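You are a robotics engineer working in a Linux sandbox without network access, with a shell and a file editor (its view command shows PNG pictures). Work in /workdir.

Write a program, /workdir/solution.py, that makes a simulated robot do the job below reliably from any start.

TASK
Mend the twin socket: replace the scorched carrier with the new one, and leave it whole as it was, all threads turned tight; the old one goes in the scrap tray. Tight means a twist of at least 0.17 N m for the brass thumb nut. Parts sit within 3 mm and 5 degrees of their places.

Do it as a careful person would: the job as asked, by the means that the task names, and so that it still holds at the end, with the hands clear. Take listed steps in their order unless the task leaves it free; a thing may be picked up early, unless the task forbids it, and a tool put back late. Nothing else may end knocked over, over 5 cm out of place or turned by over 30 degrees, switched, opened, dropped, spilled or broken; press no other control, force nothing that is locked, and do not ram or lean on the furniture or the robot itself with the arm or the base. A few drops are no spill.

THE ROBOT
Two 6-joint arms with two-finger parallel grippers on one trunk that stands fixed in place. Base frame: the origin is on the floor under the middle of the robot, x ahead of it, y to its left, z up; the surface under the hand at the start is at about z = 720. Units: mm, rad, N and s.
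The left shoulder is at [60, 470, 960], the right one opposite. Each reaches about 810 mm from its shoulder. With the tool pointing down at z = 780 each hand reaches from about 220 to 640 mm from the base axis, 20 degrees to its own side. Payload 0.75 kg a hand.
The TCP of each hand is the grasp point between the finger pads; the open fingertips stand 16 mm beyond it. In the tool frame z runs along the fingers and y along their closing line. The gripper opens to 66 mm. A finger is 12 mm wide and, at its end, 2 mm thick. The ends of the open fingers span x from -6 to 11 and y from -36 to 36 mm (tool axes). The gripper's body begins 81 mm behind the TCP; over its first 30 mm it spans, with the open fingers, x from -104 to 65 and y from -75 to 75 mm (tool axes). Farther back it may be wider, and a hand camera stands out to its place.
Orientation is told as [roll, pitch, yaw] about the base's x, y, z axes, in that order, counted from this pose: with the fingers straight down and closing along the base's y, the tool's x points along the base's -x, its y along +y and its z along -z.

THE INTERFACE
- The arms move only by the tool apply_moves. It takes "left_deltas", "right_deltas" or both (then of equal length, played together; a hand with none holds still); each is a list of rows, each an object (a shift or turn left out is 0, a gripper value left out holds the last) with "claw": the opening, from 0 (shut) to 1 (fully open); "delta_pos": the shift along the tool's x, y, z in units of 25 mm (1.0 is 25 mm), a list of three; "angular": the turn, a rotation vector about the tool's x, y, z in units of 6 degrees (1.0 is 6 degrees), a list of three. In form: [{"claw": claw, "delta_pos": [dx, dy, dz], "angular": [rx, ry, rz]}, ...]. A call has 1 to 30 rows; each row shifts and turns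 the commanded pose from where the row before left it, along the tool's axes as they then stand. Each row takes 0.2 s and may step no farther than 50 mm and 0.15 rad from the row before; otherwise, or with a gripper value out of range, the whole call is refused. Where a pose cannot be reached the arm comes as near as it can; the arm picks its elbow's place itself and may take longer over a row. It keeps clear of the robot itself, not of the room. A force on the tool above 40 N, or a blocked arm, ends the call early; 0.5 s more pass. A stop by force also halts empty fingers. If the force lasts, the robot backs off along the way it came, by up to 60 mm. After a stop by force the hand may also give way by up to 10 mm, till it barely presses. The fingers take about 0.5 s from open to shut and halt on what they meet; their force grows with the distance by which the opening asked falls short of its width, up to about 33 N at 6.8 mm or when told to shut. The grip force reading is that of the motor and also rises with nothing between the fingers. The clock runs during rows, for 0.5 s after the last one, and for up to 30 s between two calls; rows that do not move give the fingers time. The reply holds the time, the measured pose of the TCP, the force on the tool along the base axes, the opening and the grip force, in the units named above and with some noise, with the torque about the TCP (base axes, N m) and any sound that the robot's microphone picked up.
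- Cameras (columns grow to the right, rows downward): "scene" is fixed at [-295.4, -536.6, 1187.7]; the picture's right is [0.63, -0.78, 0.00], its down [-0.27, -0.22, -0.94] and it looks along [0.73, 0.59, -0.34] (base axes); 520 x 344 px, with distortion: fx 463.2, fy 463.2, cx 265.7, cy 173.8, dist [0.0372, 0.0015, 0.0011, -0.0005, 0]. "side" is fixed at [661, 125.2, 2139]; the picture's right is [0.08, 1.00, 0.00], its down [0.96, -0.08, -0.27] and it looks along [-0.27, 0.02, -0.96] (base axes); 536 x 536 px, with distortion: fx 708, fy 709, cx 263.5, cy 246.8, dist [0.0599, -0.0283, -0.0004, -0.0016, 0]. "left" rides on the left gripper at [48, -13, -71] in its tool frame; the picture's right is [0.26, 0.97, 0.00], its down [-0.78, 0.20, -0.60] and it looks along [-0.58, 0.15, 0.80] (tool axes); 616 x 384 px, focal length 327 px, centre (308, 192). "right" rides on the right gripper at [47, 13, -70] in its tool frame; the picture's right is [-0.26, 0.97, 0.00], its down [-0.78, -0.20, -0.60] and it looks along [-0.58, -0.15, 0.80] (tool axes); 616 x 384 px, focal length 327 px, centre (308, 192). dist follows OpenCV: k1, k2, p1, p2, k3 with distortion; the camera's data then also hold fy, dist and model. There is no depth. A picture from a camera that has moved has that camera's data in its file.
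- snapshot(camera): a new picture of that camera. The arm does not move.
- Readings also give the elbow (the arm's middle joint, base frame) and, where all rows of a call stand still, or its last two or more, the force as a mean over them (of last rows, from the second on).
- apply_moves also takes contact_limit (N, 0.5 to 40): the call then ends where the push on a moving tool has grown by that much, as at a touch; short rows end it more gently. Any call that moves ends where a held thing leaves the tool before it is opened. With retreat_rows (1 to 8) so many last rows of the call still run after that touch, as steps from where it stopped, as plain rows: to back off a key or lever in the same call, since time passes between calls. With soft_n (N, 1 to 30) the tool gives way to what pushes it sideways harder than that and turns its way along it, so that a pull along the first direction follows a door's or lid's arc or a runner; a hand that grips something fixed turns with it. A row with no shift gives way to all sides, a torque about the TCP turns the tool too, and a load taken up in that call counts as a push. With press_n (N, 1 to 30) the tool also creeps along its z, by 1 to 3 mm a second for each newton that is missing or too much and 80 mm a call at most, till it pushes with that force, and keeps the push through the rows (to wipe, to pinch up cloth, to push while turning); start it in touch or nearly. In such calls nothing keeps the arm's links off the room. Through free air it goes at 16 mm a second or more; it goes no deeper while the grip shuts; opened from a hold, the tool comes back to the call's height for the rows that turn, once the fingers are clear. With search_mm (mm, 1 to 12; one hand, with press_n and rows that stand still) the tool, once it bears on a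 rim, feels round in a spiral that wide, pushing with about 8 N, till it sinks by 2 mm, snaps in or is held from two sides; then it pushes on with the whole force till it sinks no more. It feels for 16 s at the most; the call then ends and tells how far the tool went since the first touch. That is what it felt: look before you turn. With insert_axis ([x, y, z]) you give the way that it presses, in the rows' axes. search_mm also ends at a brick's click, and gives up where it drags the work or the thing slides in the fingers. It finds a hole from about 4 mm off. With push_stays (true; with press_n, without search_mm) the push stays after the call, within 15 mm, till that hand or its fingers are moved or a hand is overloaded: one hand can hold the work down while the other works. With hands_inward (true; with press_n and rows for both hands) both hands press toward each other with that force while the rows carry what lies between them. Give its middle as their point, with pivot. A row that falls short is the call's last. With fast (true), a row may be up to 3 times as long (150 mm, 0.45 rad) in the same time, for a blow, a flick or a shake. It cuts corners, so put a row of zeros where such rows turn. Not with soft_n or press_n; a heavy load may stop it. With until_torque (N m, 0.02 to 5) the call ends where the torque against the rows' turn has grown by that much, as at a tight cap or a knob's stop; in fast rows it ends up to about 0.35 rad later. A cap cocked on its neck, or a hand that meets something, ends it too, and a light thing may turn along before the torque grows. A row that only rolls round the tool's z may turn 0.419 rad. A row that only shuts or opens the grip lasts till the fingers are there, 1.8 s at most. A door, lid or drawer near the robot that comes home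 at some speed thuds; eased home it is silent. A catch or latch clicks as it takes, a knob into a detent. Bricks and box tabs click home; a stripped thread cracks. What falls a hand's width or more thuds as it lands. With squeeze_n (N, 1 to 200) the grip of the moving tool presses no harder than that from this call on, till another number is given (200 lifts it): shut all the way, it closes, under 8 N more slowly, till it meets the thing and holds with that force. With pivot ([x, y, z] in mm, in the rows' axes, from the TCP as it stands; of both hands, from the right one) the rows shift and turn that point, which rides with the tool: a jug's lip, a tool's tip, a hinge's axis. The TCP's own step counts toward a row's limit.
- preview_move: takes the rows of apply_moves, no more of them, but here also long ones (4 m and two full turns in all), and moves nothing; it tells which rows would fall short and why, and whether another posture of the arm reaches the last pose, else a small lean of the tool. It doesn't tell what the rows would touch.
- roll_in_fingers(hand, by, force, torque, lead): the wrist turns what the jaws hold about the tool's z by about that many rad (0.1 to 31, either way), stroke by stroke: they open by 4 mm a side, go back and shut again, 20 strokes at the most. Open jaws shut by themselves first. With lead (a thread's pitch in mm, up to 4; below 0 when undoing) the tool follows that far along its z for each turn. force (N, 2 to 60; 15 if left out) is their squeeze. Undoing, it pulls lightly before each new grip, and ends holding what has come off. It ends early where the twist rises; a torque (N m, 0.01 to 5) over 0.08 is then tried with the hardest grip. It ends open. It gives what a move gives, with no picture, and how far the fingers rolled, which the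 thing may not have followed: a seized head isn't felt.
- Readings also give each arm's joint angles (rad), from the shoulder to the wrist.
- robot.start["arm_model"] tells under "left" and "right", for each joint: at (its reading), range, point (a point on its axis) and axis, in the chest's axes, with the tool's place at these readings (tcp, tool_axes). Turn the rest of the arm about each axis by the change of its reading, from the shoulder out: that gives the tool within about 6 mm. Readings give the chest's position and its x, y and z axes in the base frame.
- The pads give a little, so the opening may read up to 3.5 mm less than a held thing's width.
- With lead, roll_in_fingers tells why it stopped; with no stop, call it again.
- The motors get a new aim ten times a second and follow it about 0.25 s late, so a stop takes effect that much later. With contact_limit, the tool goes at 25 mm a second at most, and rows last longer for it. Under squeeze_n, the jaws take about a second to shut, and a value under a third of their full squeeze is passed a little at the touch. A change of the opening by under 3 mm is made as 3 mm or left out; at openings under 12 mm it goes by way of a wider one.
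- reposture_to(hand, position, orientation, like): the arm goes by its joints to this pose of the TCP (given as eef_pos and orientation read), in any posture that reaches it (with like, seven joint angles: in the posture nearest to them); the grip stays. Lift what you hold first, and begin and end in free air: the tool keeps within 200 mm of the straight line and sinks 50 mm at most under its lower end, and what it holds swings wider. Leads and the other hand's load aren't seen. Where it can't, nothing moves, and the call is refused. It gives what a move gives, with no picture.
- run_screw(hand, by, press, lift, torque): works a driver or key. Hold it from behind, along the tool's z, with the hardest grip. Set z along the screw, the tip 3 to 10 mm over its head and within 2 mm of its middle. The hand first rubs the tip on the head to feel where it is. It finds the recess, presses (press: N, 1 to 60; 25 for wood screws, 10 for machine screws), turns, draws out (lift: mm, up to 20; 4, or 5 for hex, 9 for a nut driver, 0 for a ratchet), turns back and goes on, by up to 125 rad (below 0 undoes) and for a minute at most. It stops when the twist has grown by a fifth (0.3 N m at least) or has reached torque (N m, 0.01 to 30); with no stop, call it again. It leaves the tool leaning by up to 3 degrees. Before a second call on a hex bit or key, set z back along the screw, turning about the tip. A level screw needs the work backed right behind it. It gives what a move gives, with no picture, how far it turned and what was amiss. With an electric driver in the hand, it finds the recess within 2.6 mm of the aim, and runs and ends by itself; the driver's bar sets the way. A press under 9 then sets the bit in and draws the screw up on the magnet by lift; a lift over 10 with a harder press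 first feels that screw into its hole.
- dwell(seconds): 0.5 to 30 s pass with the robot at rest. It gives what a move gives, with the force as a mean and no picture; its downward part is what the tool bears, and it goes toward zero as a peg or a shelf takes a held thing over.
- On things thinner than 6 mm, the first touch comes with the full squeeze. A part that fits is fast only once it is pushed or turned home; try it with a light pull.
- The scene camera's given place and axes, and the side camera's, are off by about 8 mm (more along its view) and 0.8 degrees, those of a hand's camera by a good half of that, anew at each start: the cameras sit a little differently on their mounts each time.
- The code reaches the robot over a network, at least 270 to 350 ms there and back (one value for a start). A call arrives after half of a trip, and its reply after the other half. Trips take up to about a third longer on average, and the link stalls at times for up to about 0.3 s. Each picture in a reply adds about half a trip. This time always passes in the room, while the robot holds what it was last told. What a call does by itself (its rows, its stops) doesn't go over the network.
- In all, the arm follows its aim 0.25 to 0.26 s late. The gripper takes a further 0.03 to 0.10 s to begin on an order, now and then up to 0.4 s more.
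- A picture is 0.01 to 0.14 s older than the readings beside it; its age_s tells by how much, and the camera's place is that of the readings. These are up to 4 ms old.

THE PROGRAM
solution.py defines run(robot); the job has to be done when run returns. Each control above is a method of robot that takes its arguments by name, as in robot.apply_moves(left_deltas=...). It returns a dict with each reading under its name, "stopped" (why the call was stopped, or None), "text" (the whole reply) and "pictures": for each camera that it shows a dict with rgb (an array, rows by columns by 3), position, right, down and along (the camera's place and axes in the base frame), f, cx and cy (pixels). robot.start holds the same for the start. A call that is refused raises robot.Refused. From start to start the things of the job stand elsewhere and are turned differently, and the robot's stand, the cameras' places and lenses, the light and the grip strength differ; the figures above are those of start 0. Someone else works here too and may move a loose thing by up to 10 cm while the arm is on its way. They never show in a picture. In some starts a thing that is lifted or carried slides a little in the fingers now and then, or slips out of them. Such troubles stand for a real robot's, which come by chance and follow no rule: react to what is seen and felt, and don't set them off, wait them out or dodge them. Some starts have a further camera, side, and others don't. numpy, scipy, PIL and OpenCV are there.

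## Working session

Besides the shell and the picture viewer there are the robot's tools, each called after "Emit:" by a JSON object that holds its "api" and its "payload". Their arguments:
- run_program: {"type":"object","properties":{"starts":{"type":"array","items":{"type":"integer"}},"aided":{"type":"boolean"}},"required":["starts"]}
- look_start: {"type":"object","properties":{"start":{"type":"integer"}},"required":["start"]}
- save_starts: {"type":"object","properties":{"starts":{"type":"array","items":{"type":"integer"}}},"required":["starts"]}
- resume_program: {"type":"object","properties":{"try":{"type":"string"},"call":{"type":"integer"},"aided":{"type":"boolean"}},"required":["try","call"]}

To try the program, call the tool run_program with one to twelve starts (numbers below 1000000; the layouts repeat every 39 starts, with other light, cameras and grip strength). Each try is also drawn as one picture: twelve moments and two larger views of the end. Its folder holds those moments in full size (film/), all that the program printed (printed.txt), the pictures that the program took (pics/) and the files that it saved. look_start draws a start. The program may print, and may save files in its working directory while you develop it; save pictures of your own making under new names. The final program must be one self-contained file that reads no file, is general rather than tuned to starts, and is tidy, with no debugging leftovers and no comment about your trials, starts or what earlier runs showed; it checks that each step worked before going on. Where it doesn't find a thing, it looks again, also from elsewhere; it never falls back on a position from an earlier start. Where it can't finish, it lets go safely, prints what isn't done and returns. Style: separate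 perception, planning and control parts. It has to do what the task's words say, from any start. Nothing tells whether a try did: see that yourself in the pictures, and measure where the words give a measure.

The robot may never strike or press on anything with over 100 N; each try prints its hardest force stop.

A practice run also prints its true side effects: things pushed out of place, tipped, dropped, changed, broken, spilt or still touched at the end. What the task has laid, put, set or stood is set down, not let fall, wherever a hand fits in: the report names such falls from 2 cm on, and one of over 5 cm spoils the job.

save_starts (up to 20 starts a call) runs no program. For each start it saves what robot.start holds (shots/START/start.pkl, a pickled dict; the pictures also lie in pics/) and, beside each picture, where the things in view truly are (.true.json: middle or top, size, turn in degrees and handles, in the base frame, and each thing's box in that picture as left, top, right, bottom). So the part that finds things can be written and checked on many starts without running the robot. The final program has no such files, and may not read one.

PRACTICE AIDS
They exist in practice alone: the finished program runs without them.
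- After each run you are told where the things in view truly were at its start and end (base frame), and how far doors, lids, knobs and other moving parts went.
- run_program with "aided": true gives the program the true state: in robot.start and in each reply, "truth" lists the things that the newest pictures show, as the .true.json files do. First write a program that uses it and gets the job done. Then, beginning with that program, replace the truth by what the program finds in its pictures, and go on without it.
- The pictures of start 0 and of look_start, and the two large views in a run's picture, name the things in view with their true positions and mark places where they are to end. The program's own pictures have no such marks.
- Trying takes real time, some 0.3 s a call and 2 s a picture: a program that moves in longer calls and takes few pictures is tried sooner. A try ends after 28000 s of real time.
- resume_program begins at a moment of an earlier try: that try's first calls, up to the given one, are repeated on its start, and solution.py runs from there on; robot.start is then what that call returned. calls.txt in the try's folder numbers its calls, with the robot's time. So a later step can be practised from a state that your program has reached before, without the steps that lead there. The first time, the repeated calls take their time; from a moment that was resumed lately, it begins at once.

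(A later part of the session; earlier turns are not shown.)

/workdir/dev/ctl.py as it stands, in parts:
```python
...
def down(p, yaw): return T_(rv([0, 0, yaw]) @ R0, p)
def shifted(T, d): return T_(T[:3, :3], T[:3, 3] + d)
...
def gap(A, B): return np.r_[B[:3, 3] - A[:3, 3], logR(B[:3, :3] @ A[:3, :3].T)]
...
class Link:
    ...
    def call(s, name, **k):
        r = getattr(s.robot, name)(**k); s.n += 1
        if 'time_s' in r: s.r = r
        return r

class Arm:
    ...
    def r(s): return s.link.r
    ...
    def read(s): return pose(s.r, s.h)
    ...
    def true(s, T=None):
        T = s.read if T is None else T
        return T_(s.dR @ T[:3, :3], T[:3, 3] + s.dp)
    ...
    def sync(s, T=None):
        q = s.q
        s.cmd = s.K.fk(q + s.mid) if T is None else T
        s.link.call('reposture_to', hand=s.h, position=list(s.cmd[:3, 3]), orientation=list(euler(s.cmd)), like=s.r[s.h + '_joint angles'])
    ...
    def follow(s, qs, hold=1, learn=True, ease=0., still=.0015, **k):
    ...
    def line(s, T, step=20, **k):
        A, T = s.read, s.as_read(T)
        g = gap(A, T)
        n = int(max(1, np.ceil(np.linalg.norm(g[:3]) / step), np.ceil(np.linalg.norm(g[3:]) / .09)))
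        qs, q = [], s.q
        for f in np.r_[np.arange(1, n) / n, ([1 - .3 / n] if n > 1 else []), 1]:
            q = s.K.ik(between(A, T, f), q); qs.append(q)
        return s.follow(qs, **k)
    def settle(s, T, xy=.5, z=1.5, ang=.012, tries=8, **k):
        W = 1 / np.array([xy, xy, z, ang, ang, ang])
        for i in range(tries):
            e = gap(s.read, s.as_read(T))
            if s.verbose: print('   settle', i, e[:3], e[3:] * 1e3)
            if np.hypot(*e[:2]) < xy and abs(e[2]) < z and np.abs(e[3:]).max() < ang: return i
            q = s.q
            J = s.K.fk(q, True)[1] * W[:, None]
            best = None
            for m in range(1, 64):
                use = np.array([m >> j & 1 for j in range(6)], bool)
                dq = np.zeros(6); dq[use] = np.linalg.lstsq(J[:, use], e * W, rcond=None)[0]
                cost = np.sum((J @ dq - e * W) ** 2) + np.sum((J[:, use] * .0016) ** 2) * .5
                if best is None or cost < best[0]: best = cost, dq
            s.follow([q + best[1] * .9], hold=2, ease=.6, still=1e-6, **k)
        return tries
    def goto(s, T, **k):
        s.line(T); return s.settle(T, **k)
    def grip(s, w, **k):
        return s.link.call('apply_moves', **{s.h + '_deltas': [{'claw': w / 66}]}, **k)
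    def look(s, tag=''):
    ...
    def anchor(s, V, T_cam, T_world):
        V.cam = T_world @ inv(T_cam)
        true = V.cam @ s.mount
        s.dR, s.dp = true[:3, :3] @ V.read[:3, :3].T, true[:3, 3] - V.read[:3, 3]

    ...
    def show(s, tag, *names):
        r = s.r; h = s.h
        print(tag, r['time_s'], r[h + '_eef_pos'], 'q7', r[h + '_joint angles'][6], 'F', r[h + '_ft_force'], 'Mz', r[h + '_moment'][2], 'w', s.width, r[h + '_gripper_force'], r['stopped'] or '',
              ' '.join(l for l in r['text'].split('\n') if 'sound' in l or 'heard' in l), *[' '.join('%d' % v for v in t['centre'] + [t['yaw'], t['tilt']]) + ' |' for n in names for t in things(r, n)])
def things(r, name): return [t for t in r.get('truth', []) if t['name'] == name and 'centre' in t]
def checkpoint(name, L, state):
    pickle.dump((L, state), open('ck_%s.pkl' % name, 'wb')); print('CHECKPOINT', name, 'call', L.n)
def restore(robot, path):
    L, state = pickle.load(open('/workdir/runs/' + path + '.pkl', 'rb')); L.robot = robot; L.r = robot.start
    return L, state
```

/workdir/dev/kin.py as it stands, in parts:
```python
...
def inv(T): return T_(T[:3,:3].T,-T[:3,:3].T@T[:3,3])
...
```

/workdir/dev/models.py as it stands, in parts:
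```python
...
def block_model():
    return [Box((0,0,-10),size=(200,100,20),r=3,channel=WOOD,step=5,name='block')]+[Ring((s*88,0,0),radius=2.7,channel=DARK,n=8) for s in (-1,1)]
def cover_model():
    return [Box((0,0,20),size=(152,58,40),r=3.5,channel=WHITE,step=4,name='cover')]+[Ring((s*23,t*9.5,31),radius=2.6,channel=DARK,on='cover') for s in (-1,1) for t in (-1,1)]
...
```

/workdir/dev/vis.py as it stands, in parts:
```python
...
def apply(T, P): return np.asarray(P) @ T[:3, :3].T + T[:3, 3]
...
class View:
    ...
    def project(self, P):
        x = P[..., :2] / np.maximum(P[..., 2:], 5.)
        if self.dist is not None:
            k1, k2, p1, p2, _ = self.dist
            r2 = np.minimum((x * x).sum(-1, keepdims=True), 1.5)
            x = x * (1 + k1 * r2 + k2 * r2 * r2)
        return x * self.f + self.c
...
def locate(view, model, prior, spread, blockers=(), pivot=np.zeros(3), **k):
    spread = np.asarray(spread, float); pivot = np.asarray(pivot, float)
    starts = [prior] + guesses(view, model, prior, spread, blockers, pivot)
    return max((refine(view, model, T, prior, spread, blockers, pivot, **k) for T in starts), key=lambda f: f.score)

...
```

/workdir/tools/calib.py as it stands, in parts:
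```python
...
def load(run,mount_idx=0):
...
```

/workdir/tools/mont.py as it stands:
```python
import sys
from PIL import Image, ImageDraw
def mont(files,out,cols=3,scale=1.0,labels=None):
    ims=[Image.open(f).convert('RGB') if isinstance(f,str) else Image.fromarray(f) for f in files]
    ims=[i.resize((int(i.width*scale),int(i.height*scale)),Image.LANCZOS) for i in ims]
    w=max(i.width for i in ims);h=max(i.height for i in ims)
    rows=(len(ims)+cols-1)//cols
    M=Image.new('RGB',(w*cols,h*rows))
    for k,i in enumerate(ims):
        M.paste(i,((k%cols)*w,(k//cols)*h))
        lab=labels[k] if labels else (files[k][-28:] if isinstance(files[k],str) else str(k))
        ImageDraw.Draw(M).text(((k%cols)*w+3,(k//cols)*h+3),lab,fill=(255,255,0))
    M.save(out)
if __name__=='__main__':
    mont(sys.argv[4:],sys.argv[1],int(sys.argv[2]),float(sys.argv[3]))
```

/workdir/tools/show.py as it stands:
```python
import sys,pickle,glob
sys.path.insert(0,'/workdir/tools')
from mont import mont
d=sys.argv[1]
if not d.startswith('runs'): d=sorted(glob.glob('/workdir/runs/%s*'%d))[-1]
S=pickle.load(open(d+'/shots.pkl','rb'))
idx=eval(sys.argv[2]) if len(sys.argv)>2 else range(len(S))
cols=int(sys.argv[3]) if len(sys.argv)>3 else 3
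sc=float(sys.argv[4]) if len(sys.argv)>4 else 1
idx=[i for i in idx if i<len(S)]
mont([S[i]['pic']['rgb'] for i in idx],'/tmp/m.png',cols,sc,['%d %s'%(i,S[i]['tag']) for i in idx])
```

View /tmp/m.png

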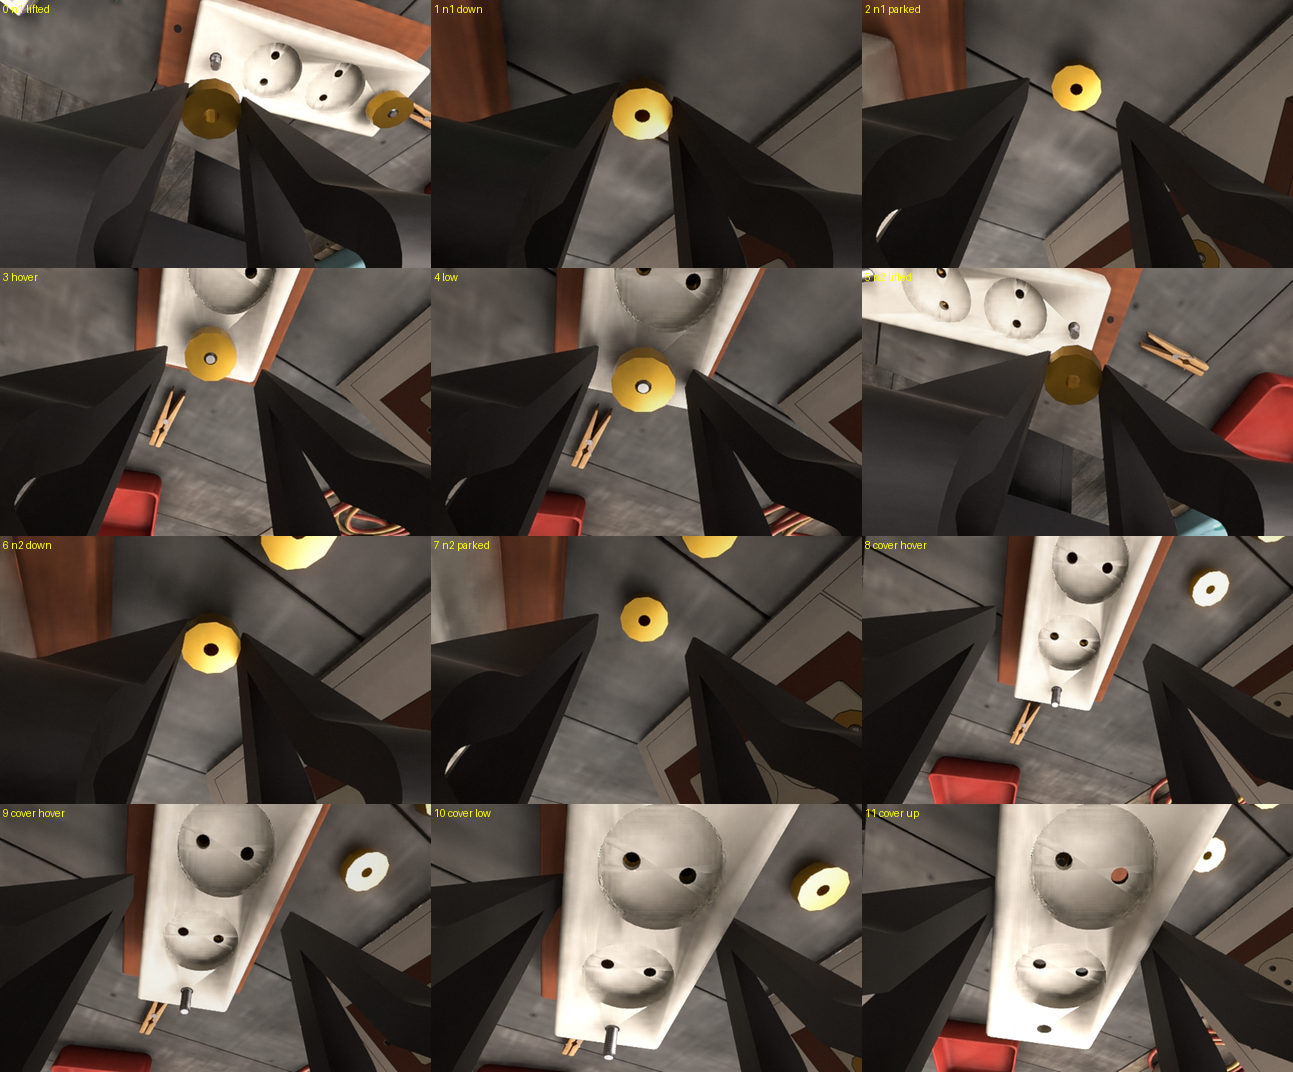

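```bash
cd /workdir && python3 - <<'EOF'
s=open('dev/ctl.py').read()
s=s.replace("""        if 'time_s' in r: s.r = r
""","""        if 'time_s' in r: s.r = r
        with open('log.pkl', 'ab') as f: pickle.dump((s.n, name, k, {a: b for a, b in r.items() if a != 'pictures'}), f)
""")
s=s.replace("s.follow([q + best[1] * .9],","s.follow([q + best[1] * min(.9, .03 / np.abs(best[1]).max())],")
open('dev/ctl.py','w').write(s)
EOF
tail -12 runs/012_start7/calls.txt
cat > solution.py <<'EOF'
import sys; sys.path.insert(0,'/workdir/dev')
from ctl import *
def tp(t,dz=0): return T_(rv([0,0,np.radians(t['yaw'])]),np.array(t['centre'])+[0,0,dz])
def run(robot):
    L,(A,B)=restore(robot,'012_start7/ck_nuts')
    up=lambda d,**k:A.line(shifted(A.true(),Z*d),**k)
    def blk(): return tp(things(L.r,'socket block')[0],-17)
    at=lambda x,y,z,yaw=0:B@down([x,y,z],yaw)
    def see(tag,sp):
        V=A.look(tag);f=locate(V,M,inv(V.cam)@B,sp,pivot=(0,0,40));A.anchor(V,f.T,B)
    B=blk();M=block_model()+cover_model()
    A.grip(66,squeeze_n=200)
    A.goto(at(0,0,62),xy=1);see('cover hover',sig(4,4,1,2))
    A.goto(at(0,0,62))
    A.goto(at(0,0,36))
    A.grip(0,squeeze_n=30)
    up(60,step=4);up(20)
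    A.line(down([480,90,850],-1.27));A.show('over','socket cover');print(A.mid*1e3,A.half*1e3)
    A.line(down([480,90,770],-1.27));A.show('near','socket cover');print(A.mid*1e3,A.half*1e3)
    for z in range(767,748,-3):
        A.line(down([480,90,z],-1.27),learn=False);A.show('z%d'%z,'socket cover')
    A.grip(66);up(60);A.look('cover parked');up(40)
    checkpoint('cover',L,(A,B))
    B=blk()
    for x,y,z,yaw in [(0,0,110,0),(30,0,85,0),(0,0,75,0),(0,30,85,np.pi/2),(0,0,70,np.pi/2),(-30,0,85,np.pi),(10,0,75,np.pi),(0,-20,80,-np.pi/2)]:
        A.line(at(x,y,z,yaw));A.look('inside')
    print([t for t in L.r['truth'] if 'carrier' in t['name'] or 'bar' in t['name']])
EOF
```

```text
155 299.3 s apply_moves
156 299.6 s snapshot
157 301.1 s apply_moves
158 303.9 s apply_moves
159 306.2 s apply_moves
160 307.9 s apply_moves
161 309.5 s apply_moves
162 311.2 s apply_moves
163 312.8 s apply_moves
164 314.5 s apply_moves
165 316.1 s apply_moves
166 317.9 s apply_moves
```

Emit:
{"api": "resume_program", "payload": {"try": "012_start7", "call": 138, "aided": true}}

```text
start 7: the program ran to its end; ended at 340 s after 42 calls; force stops 0; side effects: none; picture: runs/013_start7/film.png
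truly, at the start (base frame, mm): socket block middle [381.0, 194.0, 757.0], turned -73.0 degrees; new carrier middle [344.0, 386.0, 734.0], turned -21.0 degrees; socket cover middle [381.0, 194.0, 760.0], turned -73.0 degrees; contact bar middle [390.0, 197.0, 758.0], turned -73.0 degrees; brass thumb nut middle [364.0, 252.0, 786.0], turned -73.0 degrees; brass thumb nut middle [398.0, 137.0, 786.0], turned -73.0 degrees; scrap tray top [413.0, -138.0, 724.0], turned -72.0 degrees; spares board middle [392.0, 383.0, 723.0], turned -92.0 degrees; clothes peg middle [410.0, 30.0, 725.0], turned -85.0 degrees; scrap tray middle [413.0, -138.0, 734.0], turned -72.0 degrees; leaflet middle [626.0, 345.0, 853.0], turned -93.0 degrees; tape drawer middle [403.0, 331.0, 606.0], slid to 0.0 (shut 0.0, open 260.0); cream plug of the power strip middle [685.0, -35.0, 743.0], turned -139.0 degrees; tool drawer middle [403.0, -206.0, 606.0], slid to 0.0 (shut 0.0, open 260.0)
truly, at the end (base frame, mm): socket block middle [382.0, 192.0, 757.0], turned -74.0 degrees; new carrier middle [344.0, 386.0, 734.0], turned -21.0 degrees; socket cover middle [481.0, 88.0, 752.0], turned -73.0 degrees; contact bar middle [372.0, 190.0, 758.0], turned -74.0 degrees; contact bar middle [391.0, 195.0, 758.0], turned -74.0 degrees; brass thumb nut middle [466.0, 291.0, 726.0], turned -97.0 degrees; brass thumb nut middle [464.0, 239.0, 726.0], turned -97.0 degrees; scorched carrier middle [382.0, 192.0, 748.0], turned -74.0 degrees; scrap tray top [413.0, -138.0, 724.0], turned -72.0 degrees; clothes peg middle [410.0, 30.0, 725.0], turned -85.0 degrees; spares board middle [392.0, 383.0, 723.0], turned -92.0 degrees; tape drawer middle [403.0, 331.0, 606.0], slid to 0.0 (shut 0.0, open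 260.0); scrap tray middle [413.0, -138.0, 734.0], turned -72.0 degrees; leaflet middle [626.0, 345.0, 853.0], turned -93.0 degrees; cream plug of the power strip middle [685.0, -35.0, 743.0], turned -139.0 degrees; tool drawer middle [403.0, -206.0, 606.0], slid to 0.0 (shut 0.0, open 260.0)
truly, parts that move: tape drawer slides from 0 (shut) to 260 (open) mm: 0 at the start, 0 to 0 on the way, 0 at the end; tool drawer slides from 0 (shut) to 260 (open) mm: 0 at the start, 0 to 0 on the way, 0 at the end
over 297.7 [480.0, 89.1, 844.8] q7 -0.452 F [-19.6, 19.2, -1.6] Mz -0.04 w 57.1 33.0   479 90 830 -73 1 |
[ -1.49 -23.76  -2.37   2.48  -9.57  -2.13] [ 2.13 18.58  6.68  2.5   3.37  3.11]
near 299.8 [481.8, 88.7, 774.7] q7 -0.452 F [0.1, -0.9, 8.6] Mz -0.02 w 57.1 33.3   481 90 760 -73 0 |
[ -1.26 -17.34  -0.97   1.71 -12.62  -2.13] [ 2.07 18.69  6.99  2.47  3.8   3.11]
z767 301.0 [482.5, 87.3, 773.7] q7 -0.45 F [-7.4, 6.2, 11.9] Mz 0.06 w 57.1 32.7   482 89 759 -73 3 |
z764 302.3 [482.8, 86.9, 773.3] q7 -0.456 F [-16.3, 12.7, 12.4] Mz 0.07 w 57.1 32.6   482 88 758 -73 3 |
z761 303.5 [484.3, 85.2, 771.0] q7 -0.452 F [12.8, -13.0, 12.9] Mz -0.03 w 57.1 32.9   484 87 756 -73 7 |
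z758 304.8 [484.6, 85.0, 770.3] q7 -0.449 F [-15.4, 12.4, 11.3] Mz 0.11 w 57.1 33.0   484 87 755 -72 8 |
z755 306.0 [484.8, 84.5, 769.4] q7 -0.452 F [-12.1, 8.2, 14.7] Mz 0.12 w 57.1 33.0   484 86 754 -72 10 |
z752 307.3 [485.6, 84.1, 768.8] q7 -0.452 F [11.7, -10.1, 19.4] Mz 0.02 w 57.1 33.1   484 86 754 -72 11 |
z749 308.9 [485.6, 83.9, 768.8] q7 -0.452 F [-13.0, 10.4, 19.7] Mz 0.04 w 57.1 32.1   485 86 754 -72 11 |
CHECKPOINT cover call 164
[{'name': 'new carrier', 'centre': [344.0, 386.0, 734.0], 'size': [72.0, 42.0, 17.0], 'yaw': -21.0, 'tilt': 8, 'foot_top_z': [720.0, 748.0]}, {'name': 'contact bar', 'centre': [372.0, 190.0, 758.0], 'size': [58.0, 8.0, 20.0], 'yaw': -74.0, 'tilt': 0, 'foot_top_z': [748.0, 768.0]}, {'name': 'contact bar', 'centre': [391.0, 195.0, 758.0], 'size': [58.0, 8.0, 20.0], 'yaw': -74.0, 'tilt': 0, 'foot_top_z': [748.0, 768.0]}, {'name': 'scorched carrier', 'centre': [382.0, 192.0, 748.0], 'size': [72.0, 42.0, 17.0], 'yaw': -74.0, 'tilt': 0, 'foot_top_z': [740.0, 757.0]}]
```

```bash
cd /workdir && python3 tools/show.py 013 "range(2,10)" 3 .9
```

```text
(no output)
```

View /tmp/m.png

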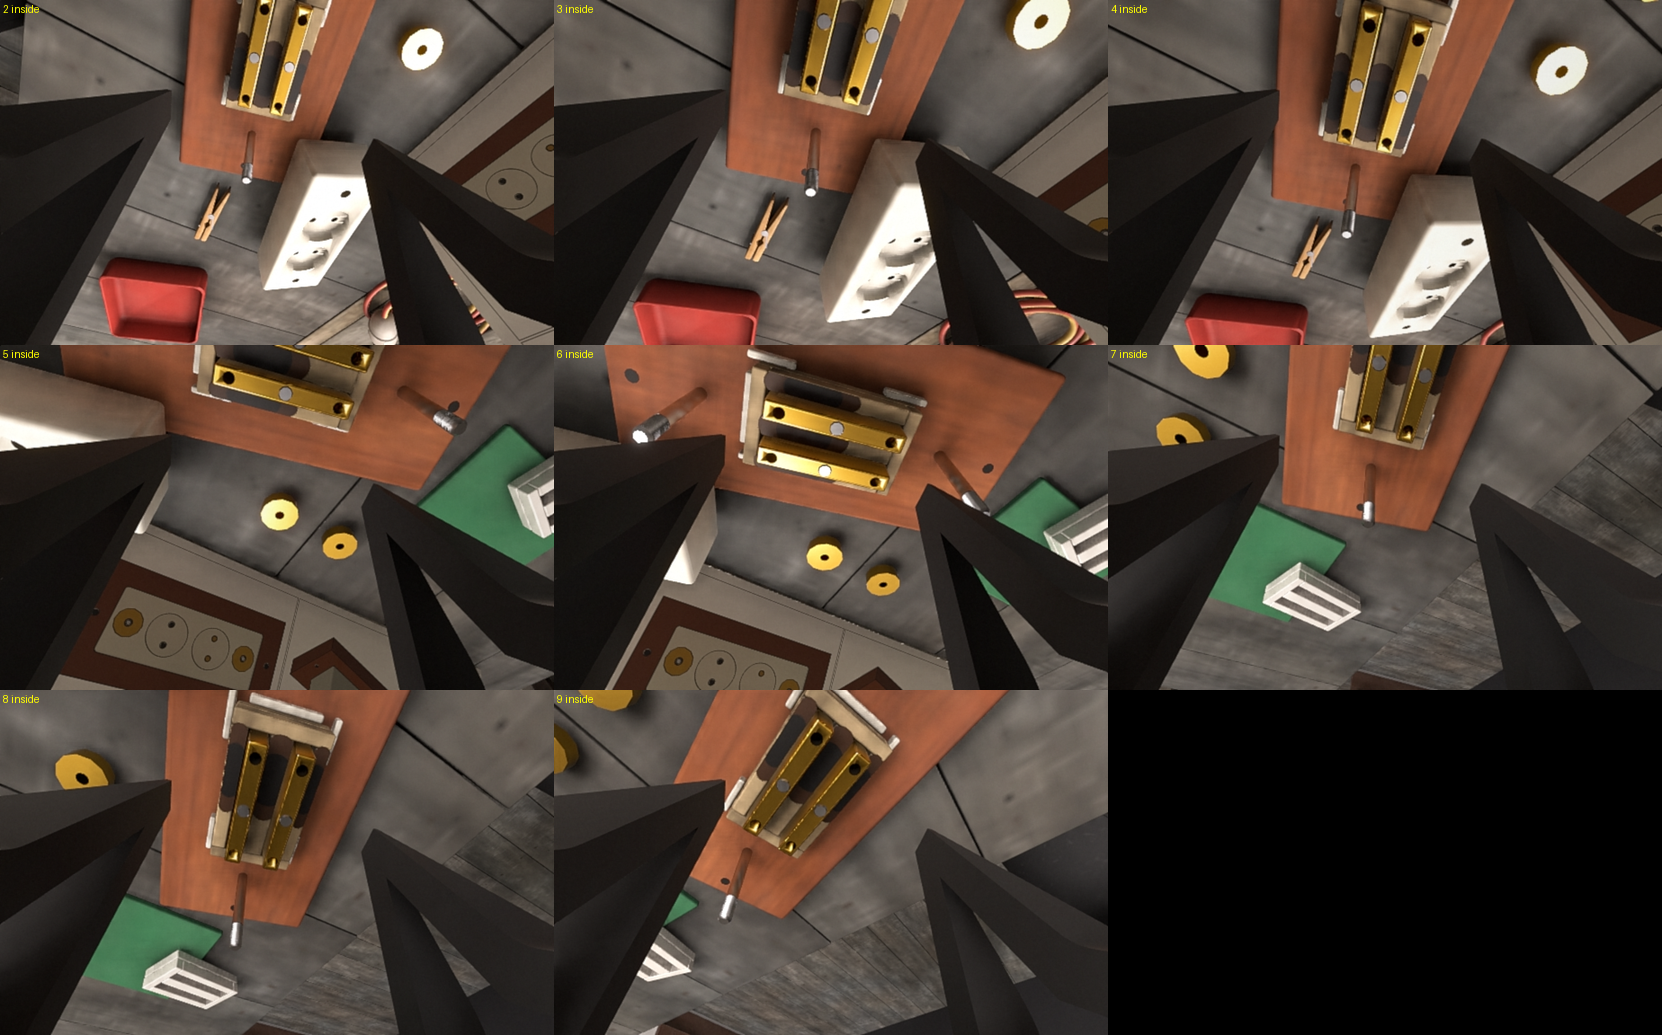

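```bash
cd /workdir && python3 - <<'EOF'
import pickle,cv2,numpy as np
from PIL import Image
S=pickle.load(open('runs/013_start7/shots.pkl','rb'))
a=S[6]['pic']['rgb'][0:220,60:520]
b=S[8]['pic']['rgb'][0:300,170:400]
c=S[4]['pic']['rgb'][0:300,170:400]
a=cv2.resize(a,None,fx=3,fy=3,interpolation=cv2.INTER_CUBIC)
bc=cv2.resize(np.hstack([b,c]),None,fx=3,fy=3,interpolation=cv2.INTER_CUBIC)
Image.fromarray(np.vstack([a,bc])).save('/tmp/m.png')
EOF
```

```text
(no output)
```

View /tmp/m.png

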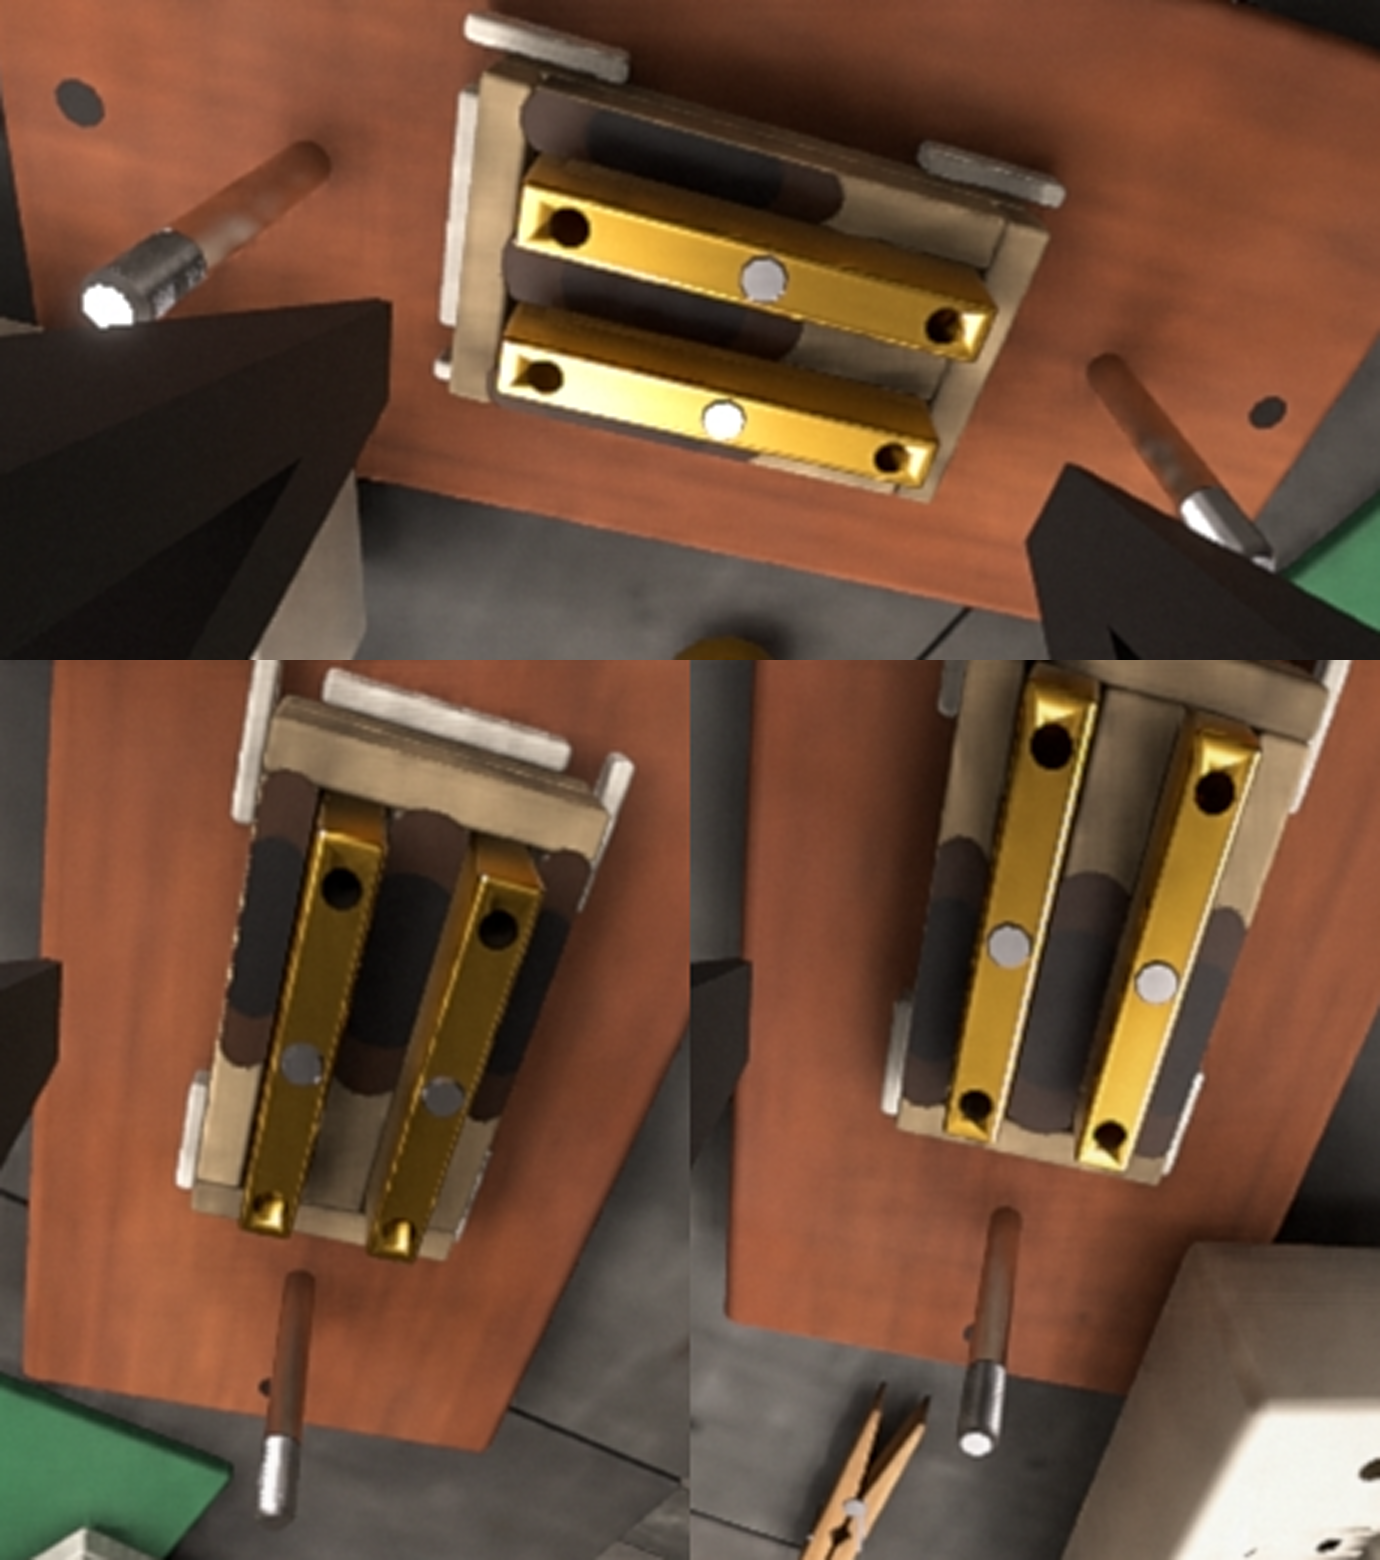

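```bash
cd /workdir && cat > tools/ortho.py <<'EOF'
import sys;sys.path.insert(0,'/workdir/dev');sys.path.insert(0,'/workdir/tools')
from vis import *
from mont import mont
import pickle
ims=[];ids=eval(sys.argv[1]);cam=sys.argv[2] if len(sys.argv)>2 else 'side'
for s in ids:
    st=pickle.load(open('/workdir/shots/%d/start.pkl'%s,'rb'));V=View(st['pictures'][cam])
    xs=np.arange(760,100,-2.5);ys=np.arange(620,-420,-2.5)
    P=np.stack(np.broadcast_arrays(xs[:,None],ys[None],720.),-1)
    uv=V.project(apply(inv(V.pose),P)).astype(np.float32)
    im=cv2.remap(V.rgb.astype(np.uint8),uv[...,0],uv[...,1],cv2.INTER_LINEAR)
    for y in (470,-470): cv2.circle(im,(int((620-y)/2.5),int((760-60)/2.5)),int(585/2.5),(0,255,255),1)
    ims.append(im)
mont(ims,'/tmp/m.png',4,1,[str(i) for i in ids])
EOF
python3 tools/ortho.py "range(20)"
```

```text
(no output)
```

View /tmp/m.png

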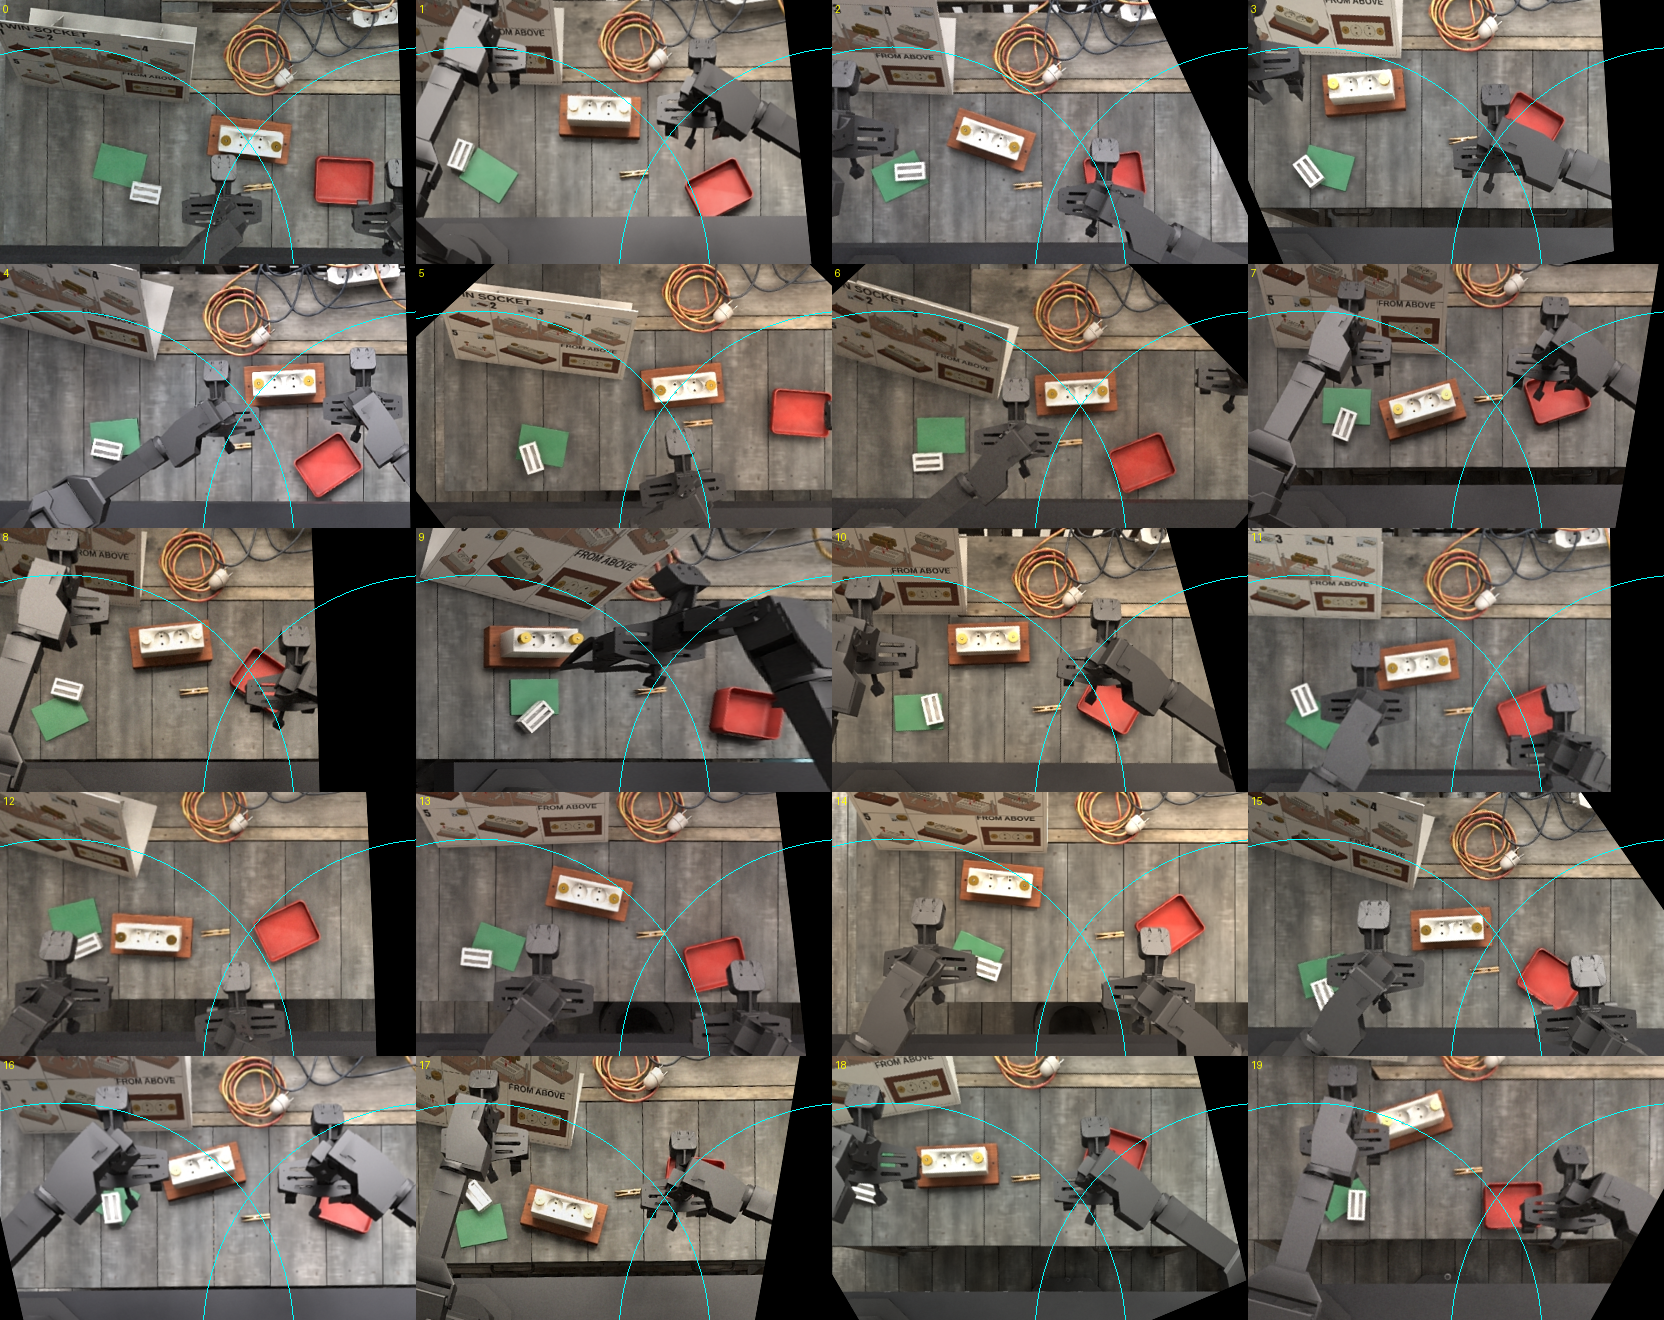

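```bash
cd /workdir && cat > /tmp/a.py <<'EOF'
import sys;sys.path.insert(0,'/workdir/dev')
from ctl import *
import json,glob
st=pickle.load(open('/workdir/shots/7/start.pkl','rb'))
for h in('left','right'):
    m=st['arm_model'][h];print(h,m['range'],m['at']);print(np.array(m['point']),m['tcp'])
K=Kin(st,'left');q0=np.array(st['left_joint angles'])[J6]
for p in [(130,280,1050),(200,280,1050),(350,280,1050),(500,280,1050),(500,280,1000),(130,280,1000),(300,450,950),(245,430,745),(245,430,850),(60+590,470,760),(60+590,470,850),(60+590,470,900)]:
    T=down(p,0);q=K.ik(T,q0);print(p,q,np.abs(gap(K.fk(q),T)).max().round(2))
def rect(t):
    a=np.radians(t['yaw']);R=np.array([[np.cos(a),-np.sin(a)],[np.sin(a),np.cos(a)]])
    return np.array(t['centre'][:2])+np.array([[1,1],[1,-1],[-1,-1],[-1,1]])*np.array(t['size'][:2])/2@R.T
ALL={}
for s in range(39):
    D={}
    for f in glob.glob('/workdir/shots/%d/pics/*.true.json'%s):
        J=json.load(open(f));J=J if isinstance(J,list) else J.get('things',J)
        for t in J:
            if 'centre' in t: D[t['name']]=t
    ALL[s]=D
    P=np.vstack([rect(D[n]) for n in('socket block','scrap tray','spares board','new carrier') if n in D])
    lf=rect(D['leaflet']) if 'leaflet' in D else np.zeros((4,2))
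    lf=lf[np.argsort(lf[:,0])[:2]]
    print(s,'things x %.0f..%.0f y %.0f..%.0f'%(P[:,0].min(),P[:,0].max(),P[:,1].min(),P[:,1].max()),'peg',D.get('clothes peg',{}).get('centre',[0,0])[:2],'leaflet foot',lf.round().ravel())
pickle.dump(ALL,open('/workdir/tools/layouts.pkl','wb'))
EOF
python3 /tmp/a.py
```

```text
left [[-3.05433, 3.05433], [-1.81514, 1.22173], [0.0, 0.0], [0.03491, 3.10669], [-3.05433, 3.05433], [-1.8326, 2.19911], [-3.05433, 3.05433]] [0.41539, 0.04276, 0.00017, 1.80345, 0.00122, 1.30847, 0.41364]
[[ 60.  470.  -48.1]
 [ 60.  470.    0. ]
 [ 60.  470.    0. ]
 [126.1 440.8 297.2]
 [302.3 363.2 242.8]
 [390.3 324.3 215.6]
 [389.  324.8 110.9]] [387.9, 325.2, 15.9]
right [[-3.05433, 3.05433], [-1.81514, 1.22173], [0.0, 0.0], [0.03491, 3.10669], [-3.05433, 3.05433], [-1.8326, 2.19911], [-3.05433, 3.05433]] [0.97529, 0.625, 0.0, 0.88191, 0.0014, 1.64969, 0.97267]
[[  60.  -470.   -48. ]
 [  60.  -470.     0. ]
 [  60.  -470.     0. ]
 [ 185.5 -284.7  208.5]
 [ 297.5 -119.5  221.3]
 [ 353.5  -36.9  227.7]
 [ 352.5  -38.1  122.9]] [351.7, -39.2, 27.9]
(130, 280, 1050) [ 1.22 -0.52  2.09  0.    1.57  1.22] 0.0
(200, 280, 1050) [ 0.94 -0.41  2.01  0.    1.54  0.93] 0.0
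(350, 280, 1050) [ 0.58 -0.04  1.65  0.    1.53  0.58] 0.0
(500, 280, 1050) [0.41 0.44 0.98 0.   1.72 0.41] 0.0
(500, 280, 1000) [0.41 0.43 1.17 0.   1.54 0.41] 0.0
(130, 280, 1000) [ 1.22 -0.51  2.25  0.    1.4   1.22] 0.0
(300, 450, 950) [ 0.08 -0.32  2.28  0.    1.18  0.08] 0.0
(245, 430, 745) [0.21 0.23 2.7  0.   0.21 0.21] 0.0
(245, 430, 850) [ 0.21 -0.26  2.63  0.    0.77  0.21] 0.0
(650, 470, 760) [-0.    1.15  0.66  0.    1.34 -0.  ] 0.0
(650, 470, 850) [-0.    1.05  0.54  0.    1.55 -0.  ] 0.0
(650, 470, 900) [-0.    1.09  0.3   0.    1.75 -0.  ] 1.17
0 things x 268..489 y -304..392 peg [310.0, -20.0] leaflet foot [515. 154. 559. 572.]
1 things x 183..504 y -217..539 peg [310.0, 80.0] leaflet foot [530. 257. 545. 677.]
2 things x 267..503 y -160..520 peg [310.0, 130.0] leaflet foot [536. 315. 551. 735.]
3 things x 281..585 y -175..501 peg [410.0, 80.0] leaflet foot [616. 237. 631. 657.]
4 things x 180..518 y -286..398 peg [310.0, 30.0] leaflet foot [0. 0. 0. 0.]
5 things x 236..511 y -396..385 peg [360.0, -70.0] leaflet foot [0. 0. 0. 0.]
6 things x 185..490 y -239..413 peg [310.0, 30.0] leaflet foot [412. 206. 528. 609.]
7 things x 303..487 y -222..445 peg [410.0, 30.0] leaflet foot [519. 140. 541. 560.]
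8 things x 234..535 y -133..538 peg [360.0, 130.0] leaflet foot [572. 263. 608. 682.]
9 things x 234..519 y -275..443 peg [360.0, 30.0] leaflet foot [534. 197. 643. 603.]
10 things x 241..523 y -167..461 peg [310.0, 80.0] leaflet foot [544. 280. 544. 700.]
11 things x 213..488 y -181..509 peg [310.0, 80.0] leaflet foot [537. 273. 544. 693.]
12 things x 337..498 y -185..502 peg [410.0, 80.0] leaflet foot [543. 280. 659. 683.]
13 things x 269..578 y -209..495 peg [410.0, 30.0] leaflet foot [0. 0. 0. 0.]
14 things x 290..597 y -306..337 peg [410.0, -70.0] leaflet foot [614.  86. 621. 506.]
15 things x 202..469 y -223..498 peg [310.0, 30.0] leaflet foot [507. 210. 630. 612.]
16 things x 313..547 y -329..412 peg [360.0, -20.0] leaflet foot [573. 555. 580. 135.]
17 things x 277..496 y -156..518 peg [410.0, 80.0] leaflet foot [519. 225. 599. 638.]
18 things x 394..591 y -176..583 peg [460.0, 130.0] leaflet foot [573. 706. 646. 292.]
19 things x 315..657 y -100..473 peg [460.0, 80.0] leaflet foot [0. 0. 0. 0.]
20 things x 171..494 y -194..432 peg [310.0, 30.0] leaflet foot [0. 0. 0. 0.]
21 things x 196..481 y -308..431 peg [310.0, -20.0] leaflet foot [498. 122. 505. 542.]
22 things x 185..443 y -127..527 peg [310.0, 80.0] leaflet foot [476. 252. 563. 662.]
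23 things x 228..506 y -278..372 peg [360.0, -20.0] leaflet foot [571. 107. 578. 527.]
24 things x 279..551 y -203..541 peg [360.0, 130.0] leaflet foot [418. 677. 555. 280.]
25 things x 171..484 y -191..550 peg [310.0, 130.0] leaflet foot [412. 719. 456. 301.]
26 things x 211..417 y -233..503 peg [310.0, 30.0] leaflet foot [433. 166. 484. 583.]
27 things x 284..532 y -257..473 peg [360.0, 30.0] leaflet foot [559. 627. 588. 208.]
28 things x 229..456 y -148..555 peg [360.0, 80.0] leaflet foot [474. 220. 554. 633.]
29 things x 171..399 y -283..389 peg [310.0, -20.0] leaflet foot [483. 127. 549. 542.]
30 things x 346..614 y -217..556 peg [410.0, 80.0] leaflet foot [0. 0. 0. 0.]
31 things x 193..523 y -175..551 peg [310.0, 80.0] leaflet foot [544. 280. 544. 700.]
32 things x 324..580 y -228..484 peg [410.0, 30.0] leaflet foot [0. 0. 0. 0.]
33 things x 302..624 y -236..464 peg [410.0, 30.0] leaflet foot [0. 0. 0. 0.]
34 things x 207..502 y -277..393 peg [310.0, -20.0] leaflet foot [0. 0. 0. 0.]
35 things x 357..638 y -205..566 peg [460.0, 130.0] leaflet foot [0. 0. 0. 0.]
36 things x 215..566 y -206..395 peg [360.0, 30.0] leaflet foot [0. 0. 0. 0.]
37 things x 356..585 y -197..436 peg [410.0, 80.0] leaflet foot [0. 0. 0. 0.]
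38 things x 199..447 y -233..519 peg [310.0, 80.0] leaflet foot [520. 275. 571. 692.]
```

```bash
cd /workdir && cat > solution.py <<'EOF'
import sys; sys.path.insert(0,'/workdir/dev')
from ctl import *
def run(robot):
    L=Link(robot);arms={h:Arm(L,h) for h in('left','right')}
    order=sorted(arms,key=lambda h:abs(arms[h].read[1,3]))
    for h in order:
        A=arms[h];s=1 if h=='left' else -1
        A.sync();A.line(down([300,s*300,1040],0),step=35)
    for h in order:
        A=arms[h];s=1 if h=='left' else -1
        for x in (160,270,380,480):
            A.line(down([x,s*250+20,1060],0),step=35);A.look('%s %d'%(h,x))
        A.line(down([300,s*400,1000],0),step=35)
    print([(h,arms[h].mount[:3,3]) for h in arms])
EOF
```

```text
(no output)
```

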